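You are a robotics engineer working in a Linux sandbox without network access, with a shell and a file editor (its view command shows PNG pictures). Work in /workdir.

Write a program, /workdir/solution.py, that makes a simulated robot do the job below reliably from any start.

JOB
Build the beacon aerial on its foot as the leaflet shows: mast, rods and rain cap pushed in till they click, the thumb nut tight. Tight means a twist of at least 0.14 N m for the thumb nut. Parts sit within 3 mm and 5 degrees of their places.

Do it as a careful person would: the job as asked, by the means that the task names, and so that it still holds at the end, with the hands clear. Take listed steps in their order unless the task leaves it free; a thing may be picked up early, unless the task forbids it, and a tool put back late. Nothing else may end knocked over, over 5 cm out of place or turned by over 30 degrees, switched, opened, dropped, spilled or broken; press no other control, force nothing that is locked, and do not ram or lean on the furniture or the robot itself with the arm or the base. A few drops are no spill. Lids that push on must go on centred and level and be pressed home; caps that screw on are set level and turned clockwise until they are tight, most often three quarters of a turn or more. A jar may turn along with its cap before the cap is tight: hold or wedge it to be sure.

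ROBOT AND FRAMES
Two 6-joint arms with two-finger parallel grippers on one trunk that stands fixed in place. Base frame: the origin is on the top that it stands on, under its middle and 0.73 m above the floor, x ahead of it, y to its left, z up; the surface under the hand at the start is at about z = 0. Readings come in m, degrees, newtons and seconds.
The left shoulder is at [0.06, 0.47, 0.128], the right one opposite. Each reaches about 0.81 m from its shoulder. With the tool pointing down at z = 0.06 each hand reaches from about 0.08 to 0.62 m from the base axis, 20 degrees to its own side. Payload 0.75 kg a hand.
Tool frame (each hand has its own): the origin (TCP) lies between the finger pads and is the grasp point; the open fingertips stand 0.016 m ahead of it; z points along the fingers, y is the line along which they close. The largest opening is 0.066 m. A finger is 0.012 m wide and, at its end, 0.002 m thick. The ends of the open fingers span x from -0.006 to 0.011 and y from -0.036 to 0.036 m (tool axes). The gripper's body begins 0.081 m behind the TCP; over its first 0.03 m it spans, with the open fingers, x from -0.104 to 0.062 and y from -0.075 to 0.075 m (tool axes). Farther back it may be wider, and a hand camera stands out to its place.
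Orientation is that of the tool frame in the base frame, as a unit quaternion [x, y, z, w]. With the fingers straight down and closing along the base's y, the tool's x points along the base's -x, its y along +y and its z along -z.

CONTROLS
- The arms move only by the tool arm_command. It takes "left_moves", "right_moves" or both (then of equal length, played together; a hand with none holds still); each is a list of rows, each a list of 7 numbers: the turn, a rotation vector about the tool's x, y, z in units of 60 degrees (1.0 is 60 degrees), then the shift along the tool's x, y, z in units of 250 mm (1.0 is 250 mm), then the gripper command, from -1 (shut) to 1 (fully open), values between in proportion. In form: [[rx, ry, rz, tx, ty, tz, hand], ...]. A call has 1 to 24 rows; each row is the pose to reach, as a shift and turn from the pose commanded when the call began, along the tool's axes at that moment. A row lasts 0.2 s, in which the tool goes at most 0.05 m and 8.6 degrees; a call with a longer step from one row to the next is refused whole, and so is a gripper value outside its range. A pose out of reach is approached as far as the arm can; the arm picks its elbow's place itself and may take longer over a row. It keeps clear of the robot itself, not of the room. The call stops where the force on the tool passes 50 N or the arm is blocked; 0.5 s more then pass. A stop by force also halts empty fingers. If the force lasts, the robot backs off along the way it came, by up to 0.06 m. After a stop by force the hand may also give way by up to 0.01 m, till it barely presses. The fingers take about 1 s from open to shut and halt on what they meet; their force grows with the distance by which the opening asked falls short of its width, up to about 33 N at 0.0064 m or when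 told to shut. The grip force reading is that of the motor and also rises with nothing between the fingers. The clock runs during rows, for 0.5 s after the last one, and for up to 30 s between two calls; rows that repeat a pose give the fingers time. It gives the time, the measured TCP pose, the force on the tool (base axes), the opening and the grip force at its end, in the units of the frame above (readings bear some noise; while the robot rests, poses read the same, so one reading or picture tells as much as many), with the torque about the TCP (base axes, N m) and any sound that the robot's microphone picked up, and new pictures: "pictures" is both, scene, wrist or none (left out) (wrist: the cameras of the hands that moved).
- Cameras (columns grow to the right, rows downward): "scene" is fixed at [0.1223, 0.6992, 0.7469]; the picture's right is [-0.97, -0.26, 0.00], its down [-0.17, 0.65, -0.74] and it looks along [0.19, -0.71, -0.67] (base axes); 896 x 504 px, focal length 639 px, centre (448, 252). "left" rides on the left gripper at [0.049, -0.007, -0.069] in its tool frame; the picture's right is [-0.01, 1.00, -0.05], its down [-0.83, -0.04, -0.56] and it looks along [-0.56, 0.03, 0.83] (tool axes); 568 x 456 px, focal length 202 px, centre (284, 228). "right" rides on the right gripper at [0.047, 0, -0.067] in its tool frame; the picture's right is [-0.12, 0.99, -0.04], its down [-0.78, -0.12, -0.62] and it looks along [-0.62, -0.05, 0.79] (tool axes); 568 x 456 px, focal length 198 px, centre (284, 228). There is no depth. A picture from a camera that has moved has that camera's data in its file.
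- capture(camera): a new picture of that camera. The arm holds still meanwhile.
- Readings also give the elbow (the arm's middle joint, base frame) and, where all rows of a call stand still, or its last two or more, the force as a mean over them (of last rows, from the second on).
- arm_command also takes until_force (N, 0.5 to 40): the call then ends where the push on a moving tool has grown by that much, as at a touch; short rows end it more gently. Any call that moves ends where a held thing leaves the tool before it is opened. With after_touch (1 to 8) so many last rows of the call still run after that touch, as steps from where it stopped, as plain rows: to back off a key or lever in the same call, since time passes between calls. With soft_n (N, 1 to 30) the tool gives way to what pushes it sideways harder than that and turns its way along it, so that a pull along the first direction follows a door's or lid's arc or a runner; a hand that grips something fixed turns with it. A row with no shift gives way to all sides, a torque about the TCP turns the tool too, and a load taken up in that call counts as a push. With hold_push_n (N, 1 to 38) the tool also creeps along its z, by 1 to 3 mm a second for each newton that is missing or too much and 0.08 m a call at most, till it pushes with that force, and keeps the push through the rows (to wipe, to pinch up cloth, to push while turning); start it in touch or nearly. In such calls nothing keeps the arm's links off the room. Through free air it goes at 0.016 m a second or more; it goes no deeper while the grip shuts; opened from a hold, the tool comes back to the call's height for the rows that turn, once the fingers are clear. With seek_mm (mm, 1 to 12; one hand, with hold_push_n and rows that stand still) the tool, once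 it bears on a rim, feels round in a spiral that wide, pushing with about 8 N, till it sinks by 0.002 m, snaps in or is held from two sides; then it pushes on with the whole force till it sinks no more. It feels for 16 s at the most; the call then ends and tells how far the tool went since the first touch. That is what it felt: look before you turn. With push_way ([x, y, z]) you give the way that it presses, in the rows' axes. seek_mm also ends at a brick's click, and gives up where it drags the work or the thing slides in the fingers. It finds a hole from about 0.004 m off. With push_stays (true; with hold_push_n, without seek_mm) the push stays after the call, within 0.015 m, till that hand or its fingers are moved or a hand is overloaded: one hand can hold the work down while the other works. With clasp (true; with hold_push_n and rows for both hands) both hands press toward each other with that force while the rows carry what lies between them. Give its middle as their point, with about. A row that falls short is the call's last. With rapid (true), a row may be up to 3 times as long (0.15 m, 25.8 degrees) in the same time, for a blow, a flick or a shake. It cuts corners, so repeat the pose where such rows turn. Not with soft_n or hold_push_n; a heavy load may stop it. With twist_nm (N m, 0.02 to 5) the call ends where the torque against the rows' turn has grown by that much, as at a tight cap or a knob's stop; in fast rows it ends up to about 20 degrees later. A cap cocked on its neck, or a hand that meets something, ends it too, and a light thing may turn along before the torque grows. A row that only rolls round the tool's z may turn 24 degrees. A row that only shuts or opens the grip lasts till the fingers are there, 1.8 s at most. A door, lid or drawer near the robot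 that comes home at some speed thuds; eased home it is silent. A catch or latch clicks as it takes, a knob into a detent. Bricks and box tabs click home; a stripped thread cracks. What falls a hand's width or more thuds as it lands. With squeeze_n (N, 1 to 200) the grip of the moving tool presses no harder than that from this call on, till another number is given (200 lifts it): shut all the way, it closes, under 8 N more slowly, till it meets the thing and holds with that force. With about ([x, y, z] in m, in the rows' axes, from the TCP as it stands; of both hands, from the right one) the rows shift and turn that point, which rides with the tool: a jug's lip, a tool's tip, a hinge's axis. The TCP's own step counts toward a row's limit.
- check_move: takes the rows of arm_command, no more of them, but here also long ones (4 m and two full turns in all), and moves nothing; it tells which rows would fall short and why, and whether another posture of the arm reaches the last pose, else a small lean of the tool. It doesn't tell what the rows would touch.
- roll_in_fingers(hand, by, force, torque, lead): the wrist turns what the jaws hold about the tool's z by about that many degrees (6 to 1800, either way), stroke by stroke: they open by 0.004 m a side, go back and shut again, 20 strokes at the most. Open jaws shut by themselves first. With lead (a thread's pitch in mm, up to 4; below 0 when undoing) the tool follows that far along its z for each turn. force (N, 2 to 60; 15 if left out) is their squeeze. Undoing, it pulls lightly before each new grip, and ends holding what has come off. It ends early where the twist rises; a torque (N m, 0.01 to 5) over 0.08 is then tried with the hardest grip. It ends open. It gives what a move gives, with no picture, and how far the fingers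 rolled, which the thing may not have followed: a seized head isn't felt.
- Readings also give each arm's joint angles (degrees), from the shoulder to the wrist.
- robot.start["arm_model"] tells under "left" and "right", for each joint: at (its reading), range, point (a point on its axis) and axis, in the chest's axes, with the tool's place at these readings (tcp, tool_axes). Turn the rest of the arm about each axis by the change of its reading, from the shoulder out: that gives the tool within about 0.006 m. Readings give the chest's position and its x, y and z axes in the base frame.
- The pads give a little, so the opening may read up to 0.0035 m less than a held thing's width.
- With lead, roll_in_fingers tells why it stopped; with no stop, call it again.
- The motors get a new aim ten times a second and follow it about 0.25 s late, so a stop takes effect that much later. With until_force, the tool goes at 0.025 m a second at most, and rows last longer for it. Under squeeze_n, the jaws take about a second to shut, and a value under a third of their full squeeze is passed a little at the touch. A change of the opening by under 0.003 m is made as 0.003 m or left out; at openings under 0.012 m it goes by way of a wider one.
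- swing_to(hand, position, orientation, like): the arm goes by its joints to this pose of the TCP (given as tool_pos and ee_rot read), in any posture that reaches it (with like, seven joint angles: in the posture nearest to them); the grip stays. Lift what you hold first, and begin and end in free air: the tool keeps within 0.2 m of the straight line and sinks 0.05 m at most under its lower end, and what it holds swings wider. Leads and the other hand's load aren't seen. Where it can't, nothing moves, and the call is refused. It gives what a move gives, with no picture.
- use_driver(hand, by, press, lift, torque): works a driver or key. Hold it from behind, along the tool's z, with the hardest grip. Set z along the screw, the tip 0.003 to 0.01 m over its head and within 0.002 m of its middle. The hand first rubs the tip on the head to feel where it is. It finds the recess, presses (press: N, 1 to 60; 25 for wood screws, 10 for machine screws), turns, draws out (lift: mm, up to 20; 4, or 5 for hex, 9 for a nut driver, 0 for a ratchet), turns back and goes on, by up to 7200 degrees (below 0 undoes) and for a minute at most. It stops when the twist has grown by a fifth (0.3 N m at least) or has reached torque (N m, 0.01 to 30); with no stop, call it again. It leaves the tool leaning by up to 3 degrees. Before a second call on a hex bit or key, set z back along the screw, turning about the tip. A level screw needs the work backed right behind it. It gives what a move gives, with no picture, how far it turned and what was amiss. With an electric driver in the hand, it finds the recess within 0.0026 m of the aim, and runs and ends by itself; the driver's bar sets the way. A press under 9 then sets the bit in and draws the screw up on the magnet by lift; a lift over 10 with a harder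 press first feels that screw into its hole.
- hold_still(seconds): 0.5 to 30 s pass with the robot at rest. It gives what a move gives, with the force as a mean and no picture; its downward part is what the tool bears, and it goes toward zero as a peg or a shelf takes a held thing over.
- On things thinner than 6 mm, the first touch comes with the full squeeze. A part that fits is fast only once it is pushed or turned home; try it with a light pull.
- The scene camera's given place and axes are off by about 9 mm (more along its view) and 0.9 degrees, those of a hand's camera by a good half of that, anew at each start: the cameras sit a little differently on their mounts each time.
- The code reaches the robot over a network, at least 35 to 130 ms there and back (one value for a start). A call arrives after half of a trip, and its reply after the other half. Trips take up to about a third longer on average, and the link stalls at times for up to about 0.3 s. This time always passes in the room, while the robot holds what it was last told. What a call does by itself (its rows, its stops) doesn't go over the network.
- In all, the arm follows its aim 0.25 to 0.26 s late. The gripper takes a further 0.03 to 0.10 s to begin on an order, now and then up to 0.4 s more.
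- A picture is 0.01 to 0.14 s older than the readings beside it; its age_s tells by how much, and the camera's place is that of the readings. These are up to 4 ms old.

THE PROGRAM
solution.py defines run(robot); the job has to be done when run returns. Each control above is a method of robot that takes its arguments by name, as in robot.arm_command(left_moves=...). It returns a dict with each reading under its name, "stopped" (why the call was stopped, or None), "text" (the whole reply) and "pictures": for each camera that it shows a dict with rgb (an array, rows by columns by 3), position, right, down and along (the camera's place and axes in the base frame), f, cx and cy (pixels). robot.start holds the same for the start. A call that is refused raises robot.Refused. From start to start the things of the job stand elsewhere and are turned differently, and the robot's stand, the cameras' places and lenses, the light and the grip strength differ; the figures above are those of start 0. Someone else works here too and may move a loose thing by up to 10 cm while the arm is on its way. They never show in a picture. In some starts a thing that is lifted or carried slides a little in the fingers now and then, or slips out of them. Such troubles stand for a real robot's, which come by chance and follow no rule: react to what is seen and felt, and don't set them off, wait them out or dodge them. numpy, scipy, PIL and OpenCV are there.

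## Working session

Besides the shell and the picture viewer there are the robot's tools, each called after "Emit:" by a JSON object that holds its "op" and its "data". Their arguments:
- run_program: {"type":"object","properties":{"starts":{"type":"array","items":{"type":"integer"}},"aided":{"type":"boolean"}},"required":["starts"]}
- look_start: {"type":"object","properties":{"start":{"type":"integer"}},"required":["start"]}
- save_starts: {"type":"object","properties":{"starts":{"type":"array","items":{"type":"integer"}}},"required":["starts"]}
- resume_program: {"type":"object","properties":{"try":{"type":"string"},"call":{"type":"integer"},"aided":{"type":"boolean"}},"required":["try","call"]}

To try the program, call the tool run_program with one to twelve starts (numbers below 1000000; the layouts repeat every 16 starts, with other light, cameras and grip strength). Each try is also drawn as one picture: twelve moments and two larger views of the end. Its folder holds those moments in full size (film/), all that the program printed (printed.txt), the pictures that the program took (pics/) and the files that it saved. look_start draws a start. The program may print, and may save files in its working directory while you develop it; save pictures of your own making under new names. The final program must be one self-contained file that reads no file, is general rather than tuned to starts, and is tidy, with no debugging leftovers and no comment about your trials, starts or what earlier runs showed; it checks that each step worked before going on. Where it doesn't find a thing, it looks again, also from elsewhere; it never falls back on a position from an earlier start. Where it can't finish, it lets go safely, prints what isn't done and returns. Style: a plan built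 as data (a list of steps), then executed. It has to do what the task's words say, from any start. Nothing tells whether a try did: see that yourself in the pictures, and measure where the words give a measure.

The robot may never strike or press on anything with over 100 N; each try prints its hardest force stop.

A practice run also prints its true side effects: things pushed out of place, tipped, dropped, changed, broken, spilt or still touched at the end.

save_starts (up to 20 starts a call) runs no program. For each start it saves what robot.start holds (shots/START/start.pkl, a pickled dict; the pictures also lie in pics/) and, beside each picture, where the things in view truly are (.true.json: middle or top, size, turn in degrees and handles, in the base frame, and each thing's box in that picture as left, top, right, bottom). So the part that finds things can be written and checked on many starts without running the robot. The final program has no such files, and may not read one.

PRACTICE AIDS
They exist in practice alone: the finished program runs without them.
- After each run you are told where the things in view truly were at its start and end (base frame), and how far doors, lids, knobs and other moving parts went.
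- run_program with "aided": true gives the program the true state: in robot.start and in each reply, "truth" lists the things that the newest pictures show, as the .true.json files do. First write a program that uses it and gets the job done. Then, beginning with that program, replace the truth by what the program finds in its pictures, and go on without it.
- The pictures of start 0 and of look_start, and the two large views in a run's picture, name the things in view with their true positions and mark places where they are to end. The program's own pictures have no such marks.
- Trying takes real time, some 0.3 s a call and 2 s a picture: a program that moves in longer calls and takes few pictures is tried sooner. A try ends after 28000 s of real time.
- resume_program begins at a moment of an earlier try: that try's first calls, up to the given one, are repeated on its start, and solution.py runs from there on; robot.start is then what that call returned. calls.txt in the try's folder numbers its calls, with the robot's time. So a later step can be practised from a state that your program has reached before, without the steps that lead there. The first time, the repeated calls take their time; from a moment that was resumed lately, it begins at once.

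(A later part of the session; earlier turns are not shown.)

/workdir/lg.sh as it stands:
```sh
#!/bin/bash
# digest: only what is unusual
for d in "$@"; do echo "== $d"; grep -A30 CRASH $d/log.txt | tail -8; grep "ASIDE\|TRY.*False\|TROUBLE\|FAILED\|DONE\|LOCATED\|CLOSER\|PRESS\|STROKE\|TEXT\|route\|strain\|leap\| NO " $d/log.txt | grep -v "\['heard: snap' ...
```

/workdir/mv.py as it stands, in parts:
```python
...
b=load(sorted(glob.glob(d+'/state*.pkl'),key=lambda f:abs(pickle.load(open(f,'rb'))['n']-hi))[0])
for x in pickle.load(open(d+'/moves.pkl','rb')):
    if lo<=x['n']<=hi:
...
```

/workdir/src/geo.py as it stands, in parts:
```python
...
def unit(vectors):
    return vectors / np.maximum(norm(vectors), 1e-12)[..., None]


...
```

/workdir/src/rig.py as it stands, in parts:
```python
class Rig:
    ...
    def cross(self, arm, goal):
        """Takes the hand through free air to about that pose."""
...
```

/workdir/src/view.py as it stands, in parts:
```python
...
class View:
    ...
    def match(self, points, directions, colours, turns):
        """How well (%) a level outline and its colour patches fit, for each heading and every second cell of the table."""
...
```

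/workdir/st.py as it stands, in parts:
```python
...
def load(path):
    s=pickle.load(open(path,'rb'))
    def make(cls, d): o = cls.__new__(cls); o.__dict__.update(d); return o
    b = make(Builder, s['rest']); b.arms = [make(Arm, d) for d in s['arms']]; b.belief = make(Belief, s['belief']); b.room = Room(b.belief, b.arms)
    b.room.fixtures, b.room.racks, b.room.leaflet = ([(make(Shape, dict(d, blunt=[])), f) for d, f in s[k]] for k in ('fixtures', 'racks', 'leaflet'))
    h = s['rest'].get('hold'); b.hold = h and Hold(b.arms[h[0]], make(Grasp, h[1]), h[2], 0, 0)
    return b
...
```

Emit:
{"op": "run_program", "data": {"starts": [37,39,57,26,43,40]}}

```text
start 37: the program ran to its end; ended at 1511 s after 982 calls; force stops 0; side effects: none; picture: runs/037_start37/film.png
truly, at the start (base frame, m): reflector hub middle [0.432, 0.194, 0.009], turned -63.0 degrees; feed hub middle [0.467, -0.227, 0.012], turned -68.0 degrees; aerial mast middle [0.45, -0.043, 0.076], turned -73.0 degrees; reflector rod middle [0.216, 0.399, 0.02], turned -63.0 degrees; reflector rod middle [0.234, 0.363, 0.02], turned -63.0 degrees; reflector rod middle [0.252, 0.328, 0.02], turned -63.0 degrees; reflector rod middle [0.27, 0.293, 0.02], turned -63.0 degrees; dipole rod middle [0.283, -0.228, 0.02], turned -115.0 degrees; dipole rod middle [0.266, -0.263, 0.02], turned -115.0 degrees; dipole rod middle [0.249, -0.299, 0.02], turned -115.0 degrees; dipole rod middle [0.232, -0.335, 0.02], turned -115.0 degrees; thumb nut middle [0.257, 0.159, 0.004], turned -116.0 degrees; rain cap middle [0.273, -0.039, 0.011], turned 28.0 degrees; dipole rod rack middle [0.277, -0.29, 0.008], turned -115.0 degrees; reflector rod rack middle [0.253, 0.351, 0.008],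 turned -63.0 degrees
truly, at the end (base frame, m): reflector hub middle [0.374, 0.04, 0.048], turned 135.0 degrees; feed hub middle [0.374, 0.04, 0.176], turned 44.0 degrees; aerial mast middle [0.374, 0.04, 0.133], turned -45.0 degrees; reflector rod middle [0.304, 0.111, 0.048], turned 45.0 degrees; reflector rod middle [0.446, 0.11, 0.048], turned -45.0 degrees; reflector rod middle [0.303, -0.031, 0.048], turned 135.0 degrees; reflector rod middle [0.445, -0.032, 0.048], turned -135.0 degrees; dipole rod middle [0.44, 0.103, 0.173], turned -46.0 degrees; dipole rod middle [0.311, 0.105, 0.173], turned 44.0 degrees; dipole rod middle [0.437, -0.026, 0.173], turned -136.0 degrees; dipole rod middle [0.309, -0.023, 0.173], turned 134.0 degrees; rain cap middle [0.374, 0.04, 0.202], turned -79.0 degrees; reflector rod rack middle [0.252, 0.353, 0.008], turned -63.0 degrees; dipole rod rack middle [0.275, -0.293, 0.008], turned -114.0 degrees
Trouble: the left arm stopped: it could not reach.

start 39: the program ran to its end; ended at 1563 s after 970 calls; force stops 0; side effects: none; picture: runs/037_start39/film.png
truly, at the start (base frame, m): reflector hub middle [0.439, 0.253, 0.012], turned 141.0 degrees; feed hub middle [0.433, -0.111, 0.015], turned 162.0 degrees; aerial mast middle [0.44, -0.27, 0.076], turned 124.0 degrees; reflector rod middle [0.228, 0.281, 0.022], turned -50.0 degrees; reflector rod middle [0.252, 0.252, 0.022], turned -50.0 degrees; reflector rod middle [0.276, 0.223, 0.022], turned -50.0 degrees; reflector rod middle [0.3, 0.194, 0.022], turned -50.0 degrees; dipole rod middle [0.227, -0.266, 0.022], turned -47.0 degrees; dipole rod middle [0.253, -0.294, 0.022], turned -47.0 degrees; dipole rod middle [0.279, -0.321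, 0.022], turned -47.0 degrees; dipole rod middle [0.305, -0.348, 0.022], turned -47.0 degrees; thumb nut middle [0.46, 0.028, 0.007], turned 19.0 degrees; rain cap middle [0.249, 0.026, 0.014], turned 18.0 degrees; reflector rod rack middle [0.272, 0.245, 0.012], turned -50.0 degrees; dipole rod rack middle [0.281, -0.294, 0.012], turned -47.0 degrees; mast block middle [0.44, -0.27, 0.01], turned -56.0 degrees
truly, at the end (base frame, m): reflector hub middle [0.35, -0.009, 0.05], turned 50.0 degrees; feed hub middle [0.35, -0.009, 0.171], turned -130.0 degrees; aerial mast middle [0.35, -0.009, 0.13], turned -130.0 degrees; reflector rod middle [0.276, 0.052, 0.05], turned 50.0 degrees; reflector rod middle [0.411, 0.064, 0.05], turned -40.0 degrees; reflector rod middle [0.289, -0.083, 0.05], turned 140.0 degrees; reflector rod middle [0.424, -0.07, 0.05], turned -130.0 degrees; dipole rod middle [0.405, 0.057, 0.168], turned -40.0 degrees; dipole rod middle [0.417, -0.064, 0.168], turned -130.0 degrees; dipole rod middle [0.295, -0.075, 0.168], turned 140.0 degrees; thumb nut middle [0.35, -0.009, 0.188], turned 18.0 degrees; rain cap middle [0.35, -0.009, 0.195], turned -28.0 degrees; dipole rod rack middle [0.281, -0.294, 0.012], turned -46.0 degrees; reflector rod rack middle [0.269, 0.248, 0.012], turned -50.0 degrees; mast block middle [0.44, -0.271, 0.01], turned -56.0 degrees
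Trouble: the thumb nut is not in the fingers as it was taken.

start 57: the program ran to its end; ended at 1290 s after 818 calls; force stops 0; side effects: none; picture: runs/037_start57/film.png
truly, at the start (base frame, m): reflector hub middle [0.553, -0.141, 0.012], turned -30.0 degrees; feed hub middle [0.231, -0.1, 0.015], turned 35.0 degrees; aerial mast middle [0.485, -0.315, 0.076], turned -123.0 degrees; reflector rod middle [0.262, 0.182, 0.022], turned -54.0 degrees; reflector rod middle [0.284, 0.152, 0.022], turned -54.0 degrees; reflector rod middle [0.307, 0.121, 0.022], turned -54.0 degrees; reflector rod middle [0.329, 0.09, 0.022], turned -54.0 degrees; dipole rod middle [0.258, -0.309, 0.005], turned -91.0 degrees; dipole rod middle [0.257, -0.351, 0.022], turned -90.0 degrees; dipole rod middle [0.257, -0.389, 0.022], turned -90.0 degrees; dipole rod middle [0.257, -0.427, 0.022], turned -90.0 degrees; thumb nut middle [0.408, -0.035, 0.007], turned 143.0 degrees; rain cap middle [0.5, -0.037, 0.014], turned 24.0 degrees; reflector rod rack middle [0.304, 0.143, 0.011], turned -54.0 degrees; dipole rod rack middle [0.285, -0.394, 0.011], turned -93.0 degrees; mast block middle [0.485, -0.315, 0.01], turned -42.0 degrees
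truly, at the end (base frame, m): reflector hub middle [0.369, -0.126, 0.05], turned 45.0 degrees; feed hub middle [0.369, -0.126, 0.172], turned 43.0 degrees; aerial mast middle [0.369, -0.126, 0.131], turned -45.0 degrees; reflector rod middle [0.301, -0.058, 0.05], turned 45.0 degrees; reflector rod middle [0.437, -0.057, 0.05], turned -45.0 degrees; reflector rod middle [0.302, -0.195, 0.05], turned 135.0 degrees; reflector rod middle [0.438, -0.194, 0.05], turned -135.0 degrees; dipole rod middle [0.433, -0.067, 0.169], turned -47.0 degrees; dipole rod middle [0.31, -0.062, 0.169], turned 43.0 degrees; dipole rod middle [0.429, -0.19, 0.169], turned -137.0 degrees; dipole rod middle [0.306, -0.185, 0.169], turned 133.0 degrees; thumb nut middle [0.369, -0.126, 0.189], turned 72.0 degrees; rain cap middle [0.369, -0.126, 0.197], turned 33.0 degrees; dipole rod rack middle [0.285, -0.394, 0.011], turned -93.0 degrees; mast block middle [0.483, -0.317, 0.01], turned -40.0 degrees; reflector rod rack middle [0.301, 0.147, 0.011], turned -54.0 degrees
Trouble: the right arm stopped: stopped in row 6 (right hand): the held thing left the tool; the commanded pose is now the measured one.

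start 26: the program ran to its end; ended at 1258 s after 802 calls; force stops 0; side effects: none; picture: runs/037_start26/film.png
truly, at the start (base frame, m): reflector hub middle [0.381, -0.5, 0.005], turned -111.0 degrees; feed hub middle [0.293, 0.189, 0.007], turned 101.0 degrees; aerial mast middle [0.379, -0.237, 0.07], turned 85.0 degrees; reflector rod middle [0.433, 0.09, 0.015], turned -124.0 degrees; reflector rod middle [0.412, 0.058, 0.015], turned -124.0 degrees; reflector rod middle [0.39, 0.025, 0.015], turned -124.0 degrees; reflector rod middle [0.369, -0.007, 0.015], turned -124.0 degrees; dipole rod middle [0.243, -0.224, 0.015], turned -88.0 degrees; dipole rod middle [0.245, -0.263, 0.015], turned -88.0 degrees; dipole rod middle [0.246, -0.301, 0.015], turned -88.0 degrees; dipole rod middle [0.248, -0.34, 0.015], turned -88.0 degrees; thumb nut middle [0.493, -0.165, 0.0], turned 165.0 degrees; rain cap middle [0.221, -0.154, 0.007], turned 132.0 degrees; dipole rod rack middle [0.267, -0.281, 0.004], turned -88.0 degrees; mast block middle [0.379, -0.237, 0.003], turned -102.0 degrees
truly, at the end (base frame, m): reflector hub middle [0.321, -0.126, 0.043], turned 132.0 degrees; feed hub middle [0.321, -0.125, 0.17], turned 42.0 degrees; aerial mast middle [0.321, -0.125, 0.127], turned 42.0 degrees; reflector rod middle [0.255, -0.052, 0.043], turned 42.0 degrees; reflector rod middle [0.395, -0.059, 0.043], turned -48.0 degrees; reflector rod middle [0.247, -0.192, 0.043], turned 132.0 degrees; reflector rod middle [0.387, -0.2, 0.043], turned -138.0 degrees; dipole rod middle [0.388, -0.065, 0.167], turned -48.0 degrees; dipole rod middle [0.261, -0.058, 0.167], turned 42.0 degrees; dipole rod middle [0.381, -0.192, 0.167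], turned -138.0 degrees; dipole rod middle [0.254, -0.185, 0.167], turned 132.0 degrees; thumb nut middle [0.321, -0.125, 0.187], turned 85.0 degrees; rain cap middle [0.321, -0.125, 0.195], turned 175.0 degrees; dipole rod rack middle [0.266, -0.285, 0.004], turned -88.0 degrees; mast block middle [0.378, -0.239, 0.003], turned -100.0 degrees

start 43: the program ran to its end; ended at 1378 s after 840 calls; force stops 0; side effects: none; picture: runs/037_start43/film.png
truly, at the start (base frame, m): reflector hub middle [0.485, -0.045, 0.011], turned 12.0 degrees; feed hub middle [0.368, 0.037, 0.014], turned 131.0 degrees; aerial mast middle [0.496, -0.256, 0.076], turned -38.0 degrees; reflector rod middle [0.335, 0.263, 0.022], turned -67.0 degrees; reflector rod middle [0.35, 0.228, 0.022], turned -67.0 degrees; reflector rod middle [0.365, 0.192, 0.022], turned -67.0 degrees; reflector rod middle [0.38, 0.157, 0.022], turned -67.0 degrees; dipole rod middle [0.19, -0.253, 0.022], turned -54.0 degrees; dipole rod middle [0.212, -0.284, 0.022], turned -54.0 degrees; dipole rod middle [0.235, -0.315, 0.022], turned -54.0 degrees; dipole rod middle [0.257, -0.346, 0.022], turned -54.0 degrees; thumb nut middle [0.286, -0.132, 0.007], turned -67.0 degrees; rain cap middle [0.203, -0.08, 0.014], turned -57.0 degrees; dipole rod rack middle [0.24, -0.287, 0.011], turned -54.0 degrees; mast block middle [0.496, -0.256, 0.01], turned -131.0 degrees; reflector rod rack middle [0.368, 0.214, 0.011], turned -67.0 degrees
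truly, at the end (base frame, m): reflector hub middle [0.326, -0.07, 0.05], turned 138.0 degrees; feed hub middle [0.326, -0.07, 0.173], turned 137.0 degrees; aerial mast middle [0.326, -0.07, 0.131], turned 48.0 degrees; reflector rod middle [0.254, -0.005, 0.05], turned 48.0 degrees; reflector rod middle [0.391, 0.002, 0.05], turned -42.0 degrees; reflector rod middle [0.261, -0.142, 0.05], turned 138.0 degrees; reflector rod middle [0.398, -0.135, 0.05], turned -132.0 degrees; dipole rod middle [0.386, -0.006, 0.17], turned -43.0 degrees; thumb nut middle [0.326, -0.07, 0.19], turned -86.0 degrees; rain cap middle [0.326, -0.07, 0.197], turned 4.0 degrees; dipole rod rack middle [0.24, -0.288, 0.011], turned -54.0 degrees; reflector rod rack middle [0.365, 0.22, 0.011], turned -67.0 degrees; mast block middle [0.495, -0.256, 0.01], turned -130.0 degrees

start 40: the program ran to its end; ended at 1229 s after 733 calls; force stops 0; side effects: none; picture: runs/037_start40/film.png
truly, at the start (base frame, m): reflector hub middle [0.191, -0.344, 0.003], turned 147.0 degrees; feed hub middle [0.164, 0.08, 0.006], turned 32.0 degrees; aerial mast middle [0.342, -0.247, 0.068], turned 171.0 degrees; reflector rod middle [0.32, 0.163, 0.014], turned -93.0 degrees; reflector rod middle [0.318, 0.125, 0.014], turned -93.0 degrees; reflector rod middle [0.316, 0.087, 0.014], turned -93.0 degrees; reflector rod middle [0.314, 0.049, 0.014], turned -93.0 degrees; dipole rod middle [0.239, -0.405, 0.014], turned -91.0 degrees; dipole rod middle [0.238, -0.443, 0.014], turned -91.0 degrees; dipole rod middle [0.237, -0.482, 0.014], turned -91.0 degrees; dipole rod middle [0.237, -0.52, 0.014], turned -91.0 degrees; thumb nut middle [0.04, -0.159, -0.002], turned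 121.0 degrees; rain cap middle [0.421, -0.003, 0.006], turned 34.0 degrees; mast block middle [0.342, -0.247, 0.001], turned -107.0 degrees; dipole rod rack middle [0.27, -0.479, 0.003], turned -88.0 degrees; leaflet middle [0.613, -0.131, 0.123], turned -86.0 degrees
truly, at the end (base frame, m): reflector hub middle [0.237, -0.119, 0.042], turned 134.0 degrees; feed hub middle [0.237, -0.119, 0.166], turned 44.0 degrees; aerial mast middle [0.237, -0.119, 0.124], turned -136.0 degrees; reflector rod middle [0.169, -0.049, 0.042], turned 44.0 degrees; reflector rod middle [0.307, -0.051, 0.042], turned -46.0 degrees; reflector rod middle [0.167, -0.187, 0.042], turned 134.0 degrees; reflector rod middle [0.305, -0.189, 0.042], turned -136.0 degrees; dipole rod middle [0.301, -0.058, 0.163], turned -46.0 degrees; dipole rod middle [0.176, -0.055, 0.163], turned 44.0 degrees; dipole rod middle [0.298, -0.182, 0.163], turned -136.0 degrees; dipole rod middle [0.173, -0.179, 0.163], turned 134.0 degrees; rain cap middle [0.237, -0.119, 0.19], turned -28.0 degrees; dipole rod rack middle [0.27, -0.479, 0.003], turned -88.0 degrees; mast block middle [0.339, -0.25, 0.001], turned -103.0 degrees
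```

```bash
cd /workdir && cp -r src old/src_037; sed -i "s/grep -v \"\\\\\['heard: snap'\\\\\]/grep -v \"heard: snap/" lg.sh; N=24 ./lg.sh runs/037_start* | cut -c1-110
```

```text
== runs/037_start26
[26 45s] ASIDE ['dipole rod 1', 'dipole rod 2']
[128 217s] strain 9 2
[211 336s] strain 10 2
[212 338s] strain 12 3
[213 339s] strain 10 4
[217 345s]   leap reflector rod 3 1
[249 392s]   leap reflector rod 4 1
[262 414s] strain 9 0
[289 443s] TRY reflector rod 4 (0, 0) gap -6.8 False
[292 448s] PRESS reflector rod 4 left
[371 564s] strain 16 0
[372 566s] strain 15 1
[406 604s]   track mast NO 0.67/14 [ 0.9  0.1 -0.6] [-0.6 -0.8 -1.8] s 0.972
[445 663s] STROKE right -264 32 -0.6361154057049985
[535 892s]   leap thumb nut 1
[564 938s] TRY dipole rod 1 (0, 0) gap 11.2 False
[617 1008s] TRY dipole rod 2 (0, 0) gap 9.0 False
[745 1189s] TRY rain cap (0, 0) gap 5.0 False
[760 1206s] TRY rain cap (0, 0) gap 4.9 False
[774 1221s] TRY rain cap (0, 0) gap 5.0 False
[798 1248s] ALL DONE
== runs/037_start37
[33 73s] LOCATED reflector rod 3 90.5 [174.9 288.1  20.9] 1.26 1
[39 86s] LOCATED reflector rod 4 90.5 [138.8 359.2  22.5] 1.03 1
[39 86s] ASIDE ['mast', 'thumb nut', 'rain cap']
[170 312s]   leap reflector rod 1 1
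[232 405s]   leap reflector rod 2 1
[307 509s] TEXT ["left hand out of reach, approached as far as the arm can: row 2 (row 2: the arm would meet t
[307 509s] TROUBLE the left arm stopped: it could not reach
[314 524s]   leap reflector rod 4 2
[322 536s]   track reflector hub NO 0.67/10 [-0.5  0.2 -0.5] [0.3 0.1 0.1] s 0.986
[468 729s] STROKE left -88 72 -1.8722005294859856
[684 1082s] strain 11 1
[685 1083s] strain 10 2
[686 1084s] strain 12 3
[808 1271s] strain 14 1
[809 1272s] strain 14 2
[824 1290s] TRY dipole rod 2 (0, 0) gap 10.8 False
[839 1307s] TRY dipole rod 2 (0, 0) gap 11.0 False
[872 1355s] strain 9 1
[873 1356s] strain 10 2
[979 1504s] ALL DONE
== runs/037_start39
[32 86s] LOCATED dipole rod 4 90.5 [ 252.9 -397.3   20.2] 1.65 1
[32 86s] ASIDE ['feed hub', 'rain cap']
[39 117s] strain 8 0
[220 392s] strain 8 0
[432 696s] strain 8 2
[450 717s] TRY thumb nut (0, 0) gap 15.8 False
[453 721s] strain 8 2
[466 736s] TRY thumb nut (0, 0) gap 15.7 False
[479 750s] TRY thumb nut (0, 0) gap 15.7 False
[492 765s] TRY thumb nut (1.5, 0) gap 15.9 False
[510 786s] TRY thumb nut (-1.5, 0) gap 12.3 False
[513 789s]   leap thumb nut 1
[513 789s] TROUBLE the thumb nut is not in the fingers as it was taken
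[562 865s] TRY thumb nut (0, 0) gap 16.4 False
[584 891s] STROKE right -64 80 -1.9093679650294144
[791 1301s] TEXT ['stopped in row 5 (left hand): the arm was blocked']
[811 1337s] strain 9 0
[812 1338s] strain 12 1
[813 1339s] strain 10 2
[938 1518s] TRY rain cap (0, 0) gap -6.2 False
[941 1522s] PRESS rain cap right
[967 1555s] ALL DONE
== runs/037_start40
[32 82s] LOCATED dipole rod 2 90.5 [ 161.9 -520.8   22.2] 1.46 1
[38 96s] LOCATED dipole rod 3 90.5 [ 164.2 -444.    22.9] 1.65 1
[44 110s] LOCATED dipole rod 4 90.5 [ 162.3 -483.5   24.2] 1.56 1
[50 134s] LOCATED thumb nut 0 [  47.1 -157.6   -7.9] 1.62 1
[50 134s] ASIDE ['mast']
[151 299s] TRY reflector rod 1 (0, 0) gap 9.7 False
[171 326s] strain 10 1
[172 328s] strain 13 2
[176 332s] strain 9 0
[177 333s] strain 9 1
[386 642s]   leap thumb nut 2
[422 687s] STROKE right -256 32 -0.5935771092473535
[695 1181s] TRY rain cap (0, 0) gap 4.8 False
[709 1198s] TRY rain cap (0, 0) gap 5.1 False
[730 1222s] ALL DONE
== runs/037_start43
[33 81s] LOCATED reflector rod 3 90.5 [309.9 118.2  24.4] 1.53 1
[39 94s] LOCATED reflector rod 4 90.5 [293.  156.2  25. ] 1.32 1
[39 94s] ASIDE ['thumb nut']
[110 222s] TRY reflector hub (0, 0) gap 15.9 False
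[203 358s] TRY reflector rod 1 (0, 0) gap 10.6 False
[242 418s] strain 10 2
[295 493s] TEXT ['stopped in row 5 (left hand): the arm was blocked']
[296 495s] TEXT ['stopped in row 8 (left hand): the arm was blocked']
[297 497s] TEXT ['stopped in row 8 (left hand): the arm was blocked']
[298 499s] TEXT ['stopped in row 8 (left hand): the arm was blocked']
[299 501s] TEXT ['stopped in row 8 (left hand): the arm was blocked']
[311 520s]   leap reflector rod 4 2
[396 653s] strain 10 0
[397 654s] strain 11 1
[423 684s]   track mast NO 0.00/0 [0. 0. 0.] [0. 0. 0.] s 0.947
[462 741s] STROKE right -256 32 -0.692697805962601
[604 1044s] strain 11 0
[605 1046s] strain 9 1
[606 1047s] strain 8 2
[662 1127s] TRY dipole rod 2 (0, 0) gap 9.9 False
[675 1142s] TRY dipole rod 2 (0, 0) gap 10.4 False
[725 1214s] TRY dipole rod 3 (0, 0) gap 10.2 False
[740 1232s] TRY dipole rod 3 (0, 0) gap 10.4 False
[837 1371s] ALL DONE
== runs/037_start57
[32 65s] LOCATED mast 0 [ 480.  -321.9   14. ] 1.23 1
[32 65s] ASIDE ['thumb nut', 'rain cap']
[92 184s] TEXT ['heard: thud', 'stopped in row 6 (right hand): the held thing left the tool']
[92 184s] TROUBLE the right arm stopped: stopped in row 6 (right hand): the held thing left the tool
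[122 235s] LOCATED reflector hub 90 [ 517.5 -162.    25.8] 1.04 3
[135 261s] strain 8 3
[534 824s] STROKE right -32 256 -0.6234300397714286
[788 1255s] TRY rain cap (0, 0) gap 4.7 False
[815 1284s] ALL DONE
```

```bash
cd /workdir && cat > an67.py <<'E'
exec(open('st.py').read())
part,entry=sys.argv[1],float(sys.argv[2])
for d in sorted(sum((glob.glob('runs/%s_start*'%r) for r in sys.argv[3:]),[])):
    M={x['n']:x for x in pickle.load(open(d+'/moves.pkl','rb'))}; cur=[]; out=[]; lean=None
    for l in open(d+'/log.txt'):
        m=re.match(r'\[(\d+) \d+s\] (inch|push) gap (\S+) lat \[(.*?)\]',l)
        if m: cur.append((int(m[1]),float(m[3]),np.array(m[4].split(),float)))
        elif ' track ' in l: cur=[]
        m=re.search(r'TRY (.*) \((.*)\) gap (\S+) (\w+)',l)
        if m and part in m[1] and cur:
            aim=np.array(eval(m[2]),float); ok=float(m[3])<entry-2.5
            n=max(k for k in M if k<=cur[0][0]); R=M[n]['read'][:3,:3]
            if cur[0][0]-n>12: continue
            xh=-unit(R[:,0]*[1,1,0]); yh=np.cross(Z,xh); lean=np.degrees(np.arccos(-R[2,2])); side=M[n]['side'][0]
            pos=lambda c:aim-np.array([c[2]@xh,c[2]@yh])
            e=next((c for c in cur if c[1]<entry+1),cur[-1]); ins=[c for c in cur if c[1]<entry-2]
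            out.append(('OK' if ok else 'x')+str(pos(e))+(' in'+str(pos(ins[0])) if ins else ''))
    if out: print(d[5:].replace('_start',' '),side,'%.0f'%lean,*out)
E
python3 an67.py cap 5 031 034 035 037; echo; python3 an67.py nut 16 031 034 035 037
```

```text
031 18 l 37 OK[-0.5 -0.3] in[-0.2 -0.4]
031 24 r 28 x[-0.4  1.1] OK[ 0.2 -0.4] in[ 0.2 -0.5]
031 46 l 32 x[0.  0.3] x[ 0.  -0.4]
034 21 l 30 OK[ 0.4 -0.3] in[0.4 0.1]
034 34 l 43 OK[1.2 0.3] in[1.1 0.5]
034 38 l 31 OK[0.2 0.8] in[-0.4  0.6]
034 47 r 29 OK[-0.7 -0.1] in[-0.6  0. ]
034 61 r 32 OK[ 1.1 -0.8] in[0.1 0.6]
035 19 l 28 x[ 1.4 -1.6] x[ 0.1 -0.7] x[ 0.3 -0.6] x[ 2.  -0.6] x[-1.4  0.2] x[1.  1.5] x[ 0.2 -1.3] x[ 3.6 -0.7] x[-2.6 -0.6] OK[-1.  -0.1] in[-0.1  0.2]
035 20 r 39 OK[-0.2 -0.6] in[ 0.2 -0.1]
035 33 r 31 x[-1.   0.5] OK[-0.2 -0.5] in[-0.2 -0.2]
035 48 l 30 OK[ 0.5 -0.8] in[ 1.5 -0.8]
035 92 r 39 OK[-0.2  0. ] in[ 0.3 -0.3]
037 26 r 42 x[-0.5 -0.7] x[-0.  -0.1] x[-0.5 -0.2] OK[1.1 0.4] in[ 1.2 -0.1]
037 37 l 30 OK[0.7 0.4] in[0.6 0.3]
037 39 r 29 OK[-0.8 -1.1] in[-1.7 -1. ]
037 40 r 30 x[-0.6  0.5] x[-0.1  1.3] OK[0.8 0.4] in[0.1 0.5]
037 43 r 30 OK[0. 0.] in[0.1 0.2]
037 57 r 33 x[0.6 1. ] OK[0.6 0.6] in[-0.   0.4]

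031 18 r 2 OK[ 0.1 -0.3] in[ 0.  -0.2]
031 24 r 2 OK[-0.1 -0.6] in[ 0.1 -0.8]
031 44 r 14 x[0.4 0.3] OK[0.8 0.6] in[1.1 0.6]
031 46 r 2 OK[0.4 0.1] in[-0.7 -0.1]
034 21 l 12 OK[0.6 0.1] in[0.6 0.1]
034 34 r 2 OK[0.3 0.6] in[1.6 0.4]
034 38 r 1 OK[0.4 0.6] in[1. 1.]
034 47 r 8 OK[-0.1  0.7] in[0.6 0.7]
034 61 r 10 OK[ 0.3 -0.6] in[ 0.4 -0.7]
035 19 l 2 OK[ 0.3 -1.3] in[1.6 0.1]
035 20 l 1 OK[ 0.6 -0.3] in[0.3 0.2]
035 33 r 5 OK[-0.3  0.2] in[-0.2 -0. ]
035 48 l 0 OK[0.7 1. ] in[0.7 1. ]
035 92 r 15 x[0.4 0. ] OK[-0.2 -0.5] in[ 0.3 -0.1]
037 26 r 1 OK[ 0.8 -0.5] in[0.6 0.1]
037 37 l 12 OK[-0.1  0.1] in[-0.1  0.1]
037 39 r 15 x[-0.1 -0.5] x[ 0.1 -0.1] x[ 0.9 -0.6] x[1.9 1.6] OK[-0.7 -0.8] in[-3.5 -1.1] x[-0.6  0.6] OK[0.4 0.2] in[0.2 0.2]
037 40 r 1 OK[ 0.5 -0.5] in[ 0.6 -0.7]
037 43 r 3 OK[-0.3 -0.1] in[-0.3  0.1]
037 57 r 1 OK[-0.7 -0.3] in[0.  0.5]
```

```bash
cd /workdir && cat src/rig.py
```

```text
class Rig:
    """Moves the hands to true poses and looks through their cameras."""

    def __init__(self, robot):
        self.robot, self.clicked = robot, False
        self.arms = [Arm(side, robot.start) for side in ("left", "right")]
        self.belief = Belief(self.arms)
        self.room = Room(self.belief, self.arms)
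        for arm in self.arms:
            arm.mount = true_mount(Picture(robot.start["pictures"][arm.side]), Fingers(arm.width), arm.mount)

    def take(self, reply):
        for arm in self.arms:
            arm.take(reply)
        self.clicked |= bool(re.search("heard:.*(snap|click)", reply["text"]))
        return reply

    def play(self, arm, poses, may_stop=(), **options):
        """Commands the poses, one to a row. A stop is trouble unless one of the words in may_stop tells of it."""
        for first in range(0, len(poses), 20):
            batch = poses[first:first + 20]
            steps = [twist(inverse(arm.commanded) @ each) for each in batch]
            rows = [np.r_[step[3:] / rad(60), step[:3] / 0.25, 2 * arm.opening / OPEN - 1].tolist() for step in steps]
            try:
                reply = self.take(self.robot.arm_command(**{f"{arm.side}_moves": rows}, **options))
            except self.robot.Refused as refusal:
                raise Trouble(f"a move of the {arm.side} arm was refused: {refusal}") from refusal
            reason = reply["stopped"] or "out of reach" in reply["text"] and "it could not reach"
            if reason:
                arm.order(arm.read if reply["stopped"] else arm.forward(arm.solve(arm.read) - arm.SAG))
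                if any(word in reason for word in may_stop):
                    break
                arm.balks.append(arm.read)
                raise Trouble(f"the {arm.side} arm stopped: {reason}")
            for each in batch:
                arm.order(each)
        return reply

    def look(self, arm):
        reply = self.play(arm, [arm.commanded], pictures="wrist")
        self.belief.moved(arm)
        return View(self.belief, arm, reply["pictures"][arm.side])

    def set_fingers(self, arm, opening):
        rows = 2 + int(abs(arm.width - opening) / 0.012)
        arm.opening = opening
        self.play(arm, [arm.commanded] * rows)

    def follow(self, arm, poses, lead, **options):
        """Takes the tool through true poses, with the joints' commands that far ahead of their readings."""
        commands = [arm.commanded]
        for each in poses:
            angles = np.clip(self.belief.angles(arm, each) + lead, *arm.ends)
            commands += straight(commands[-1], arm.forward(angles), 1.03)
        return self.play(arm, commands[1:] + commands[-1:], **options)

    def cross(self, arm, goal):
        """Takes the hand through free air to about that pose."""
        poses, spare = route(self.room, arm, self.belief.tool(arm), goal)
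        note("route", arm.side, len(poses), "spare %.0f" % (spare * 1e3)) if spare < 0 else 0  # dev
        if spare < -0.02:
            raise Trouble(f"the {arm.side} hand has no clear way")
        arm.commanded = arm.forward(arm.solve(arm.read) + 0.7 * np.clip(arm.lead, -0.04, 0.04) + 0.3 * (arm.wound - arm.SAG))
        self.follow(arm, poses, -arm.SAG)

    def park(self, arm):
        if norm((arm.read - parking(arm))[:3, 3]) > 0.05:
            self.cross(arm, parking(arm))

    def travel(self, arm, goal):
        """Crosses over with the other hand out of the way."""
        self.park(next(other for other in self.arms if other is not arm))
        self.cross(arm, goal)

    def miss(self, arm, goal):
        """Shift and turn, in the base's axes, that the readings still have to make."""
        wanted = arm.forward(self.belief.angles(arm, goal))
        return np.r_[(wanted - arm.read)[:3, 3], turn_vector(wanted @ inverse(arm.read))]

    def steer(self, arm, goal):
        """One straight move to a pose near by, which first winds up each joint against its friction."""
        before = arm.solve(arm.read)
        wanted = self.belief.angles(arm, goal) - before
        wanted *= np.abs(wanted) > rad(0.05)
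        winding = (np.sign(wanted) * arm.friction - arm.wound) * (wanted != 0) * 0.85
        start = arm.solve(arm.commanded) + winding
        poses = straight(arm.forward(start), arm.forward(start + wanted), 0.3)
        self.play(arm, poses + poses[-1:] * 2)
        short = np.clip((wanted - arm.solve(arm.read) + before) * np.sign(wanted), -0.005, 0.005)
        arm.friction = np.clip(arm.friction + 0.08 * short * (np.abs(winding) > arm.friction), rad(0.03), rad(1))

    def rise(self, arm, height):
        """Goes straight up by that much, and tips the hand outward where the arm would have to stretch."""
        tool = self.belief.tool(arm)
        across = np.cross(unit((tool[:3, 3] - arm.shoulder) * [1, 1, 0]), Z)
        goals = [pose(tool[:3, 3] + height * Z, turn(across * rad(tip)) @ tool[:3, :3]) for tip in range(0, 21, 4)]
        self.steer(arm, max(goals, key=lambda goal: min(self.belief.angles(arm, goal)[2], arm.EASY[0, 2])))

    def glide(self, arm, goal, within=0.003, tries=3):
        """Goes straight to a pose near by, and makes up for what the soft joints leave over."""
        strain = np.zeros(3)
        for _ in range(tries):
            self.steer(arm, goal)
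            left = self.miss(arm, goal)
            strain += left[:3]
            note("strain %.0f" % (norm(strain) * 1e3), _) if norm(strain) > 0.008 else 0  # dev
            if norm(left[:3]) < within and norm(left[3:]) < 15 * within:
                break
            if norm(strain) > 0.018:
                self.follow(arm, [self.belief.tool(arm)], -arm.SAG)
                arm.balks.append(arm.read)
                raise Trouble(f"something holds the {arm.side} hand up")

    def inch(self, arm, tool, depth):
        """Comes up to tool(depth), or to a touch, in short steps along the poses tool(gap). Returns the gap and the lead."""
        way, leads, gaps = unit((tool(0) - tool(1))[:3, 3]), [], [np.inf] * 3
        while True:
            miss = self.miss(arm, tool(0))[:3]
            gap = miss @ way
            note("inch gap %.1f" % (gap * 1e3), "lat", (miss - gap * way) * 1e3, "F %.1f" % (-arm.force @ way))  # dev
            if gap < gaps[-1] - 0.0003:
                leads.append(arm.lead)
            if gap < depth + 0.0012 or gap > gaps[-3] - 0.0006:
                return gap, np.mean(leads[-2:], 0)
            gaps.append(gap)
            self.steer(arm, pose(-0.35 * (miss - gap * way)) @ tool(max(gap - 0.002, depth)))

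    def bear(self, arm, angles, force):
        """Bears on something from that posture. More force than the arm keeps up without stalling is given briefly."""
        rates = arm.rates(angles)[:3]
        strain = rates.T @ (force @ arm.read[:3, :3]) / arm.STIFFNESS
        share = STALL_LAG / max(norm(rates @ strain), STALL_LAG)
        peak, steady = arm.forward(angles + strain), arm.forward(angles + share * strain)
        poses = straight(arm.commanded, steady, 0.3)
        if share < 1:
            poses += straight(steady, peak) + [peak] + straight(peak, steady)
        return self.play(arm, poses + [steady], may_stop=["blocked", "reach"])["stopped"]

    def push(self, arm, tool, depth, most):
        """Pushes along the line of poses tool(gap), hard only once past depth, till a click or a stop. Returns the gap."""
        way = unit((tool(0) - tool(1))[:3, 3])
        (gap, lead), force, self.clicked = self.inch(arm, tool, depth), 0, False
        free = arm.force  # dev
        for _ in range(50):
            entered = gap < depth - 0.003
            stride = 0.004 if entered and gap > 0.006 else 0.002
            if self.bear(arm, self.belief.angles(arm, tool(gap - stride)) + lead, force * way):
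                lead = -arm.SAG
            gap, before = self.miss(arm, tool(0))[:3] @ way, gap
            m = self.miss(arm, tool(0)); note("push gap %.1f" % (gap * 1e3), "lat", (m[:3] - gap * way) * 1e3, "rot", np.degrees(m[3:]), "F %.1f of %.0f" % ((free - arm.force) @ way, force), free - arm.force)  # dev
            force = force + 3 if before - gap < 0.3 * stride else max(force - 600 * (before - gap), 0)
            if self.clicked or gap < -0.006 or force > (most if gap < depth - 0.003 else min(most, 10)):
                break
        self.bear(arm, arm.solve(arm.read) + lead - arm.wound, 0 * way)
        return gap

    def leaps(self, arm, name):
        """Covariances of ever larger surprises: a thing can slide and turn on what it rests on, or swivel in the fingers."""
        place, lengths = self.belief[name], (0, 4, 10)
        if name != arm.holds:
            return [carried(spread(mm, np.multiply([0.2, 0.2, 1.5], mm)), pose(axes=place[:3, :3].T)) for mm in lengths]
        swivels = [carried(spread([4, 1, 4], [2, degrees, 2]), inverse(place) @ pose(0.01 * Z)) for degrees in (18, 30)]
        return [spread(mm, 1.5 * mm) for mm in lengths] + swivels

    def track(self, view, name, slack=1, loose=False):
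        """Fits a thing near where it is believed to be, else farther off, and learns from that.

        A loose thing that is found far off has slid or swivelled; with a fixed one, the error is the arm's.
        """
        belief, arm = self.belief, view.arm
        others = [other for other in belief.things if other != name and (not is_rod(other) or other == arm.holds)]
        blockers = [(belief.shape(other), belief.in_view(arm, other)[0]) for other in others]
        best, culprit, leaps = None, name if loose else f"{arm.side} drift", self.leaps(arm, name)
        for rank, leap in enumerate(leaps):
            prior = belief.doubt(arm, name) + spread(slack, slack) + leap
            found = fit(view.picture, belief.shape(name), belief.in_view(arm, name)[0], prior, blockers)
            if not best or found.share > max(best.share + 0.04 * (1 + rank), 0.55):
                best = found
                belief.loosen(culprit, leap)
                note("  leap", name, rank) if rank else 0  # dev
            if best.share > (0.72 if loose else 0.5):
                break
        _last[0] = belief.shape(name), belief.in_view(arm, name)[0], best, blockers  # dev
        if best.share < (0.38 if is_rod(name) else 0.45) or best.count < 15:
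            return False
        if belief.learn(arm, name, best, 60):
            return True
        belief.loosen(culprit, spread(4, 6))
        return best.share > 0.6 and belief.learn(arm, name, best, 60)
```

```bash
cd /workdir && cat mk.py && wc -l src/*.py && cat ed.py
```

```text
"""python3 mk.py driver.py [statefile]  -> dev solution.py ;  python3 mk.py -> final"""
import sys,base64,zlib,pickle
ORDER='geo shape fit parts arm belief view room paths grasps rig handle build'.split()
s=''.join(open(f'src/{n}.py').read() for n in ORDER)
if len(sys.argv)>1:
    s+=open('dbg.py').read(); st=None
    if len(sys.argv)>2: raw=open(sys.argv[2],'rb').read(); st=base64.b64encode(zlib.compress(raw)); print('resume at call',pickle.loads(raw)['n'])
    m=pickle.load(open('shots/4/start.pkl','rb'))
    for p in m['pictures'].values(): p['rgb']=[[[0]*3]*8]*8
    s+=f'STATE={st!r}\nMODEL={pickle.dumps(m)!r}\n'+open(sys.argv[1]).read()+'''
_run=run
def run(robot):
    try: _run(robot)
    except Exception: note('CRASH',traceback.format_exc())
'''
else: s=''.join(l for l in s.splitlines(True) if not l.rstrip().endswith('# dev'))
open('solution.py','w').write(s); compile(s,'solution.py','exec'); print(len(s.split('\n')),'lines')
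  117 src/arm.py
  157 src/belief.py
  300 src/build.py
  145 src/fit.py
   53 src/geo.py
  235 src/grasps.py
  156 src/handle.py
  104 src/parts.py
   46 src/paths.py
  191 src/rig.py
   68 src/room.py
  153 src/shape.py
  153 src/view.py
 1878 total
def sub(f,*pairs):
    p=f if '.' in f else f'/workdir/src/{f}.py'; s=open(p).read()
    for a,b in zip(pairs[::2],pairs[1::2]):
        assert s.count(a)==1,(f,s.count(a),a[:70]); s=s.replace(a,b)
    open(p,'w').write(s)
def span(f,a,b,new):
    p=f if '.' in f else f'/workdir/src/{f}.py'; s=open(p).read(); i=s.index(a); j=s.index(b,i+1) if b else len(s)
    open(p,'w').write(s[:i]+new+s[j:])
```

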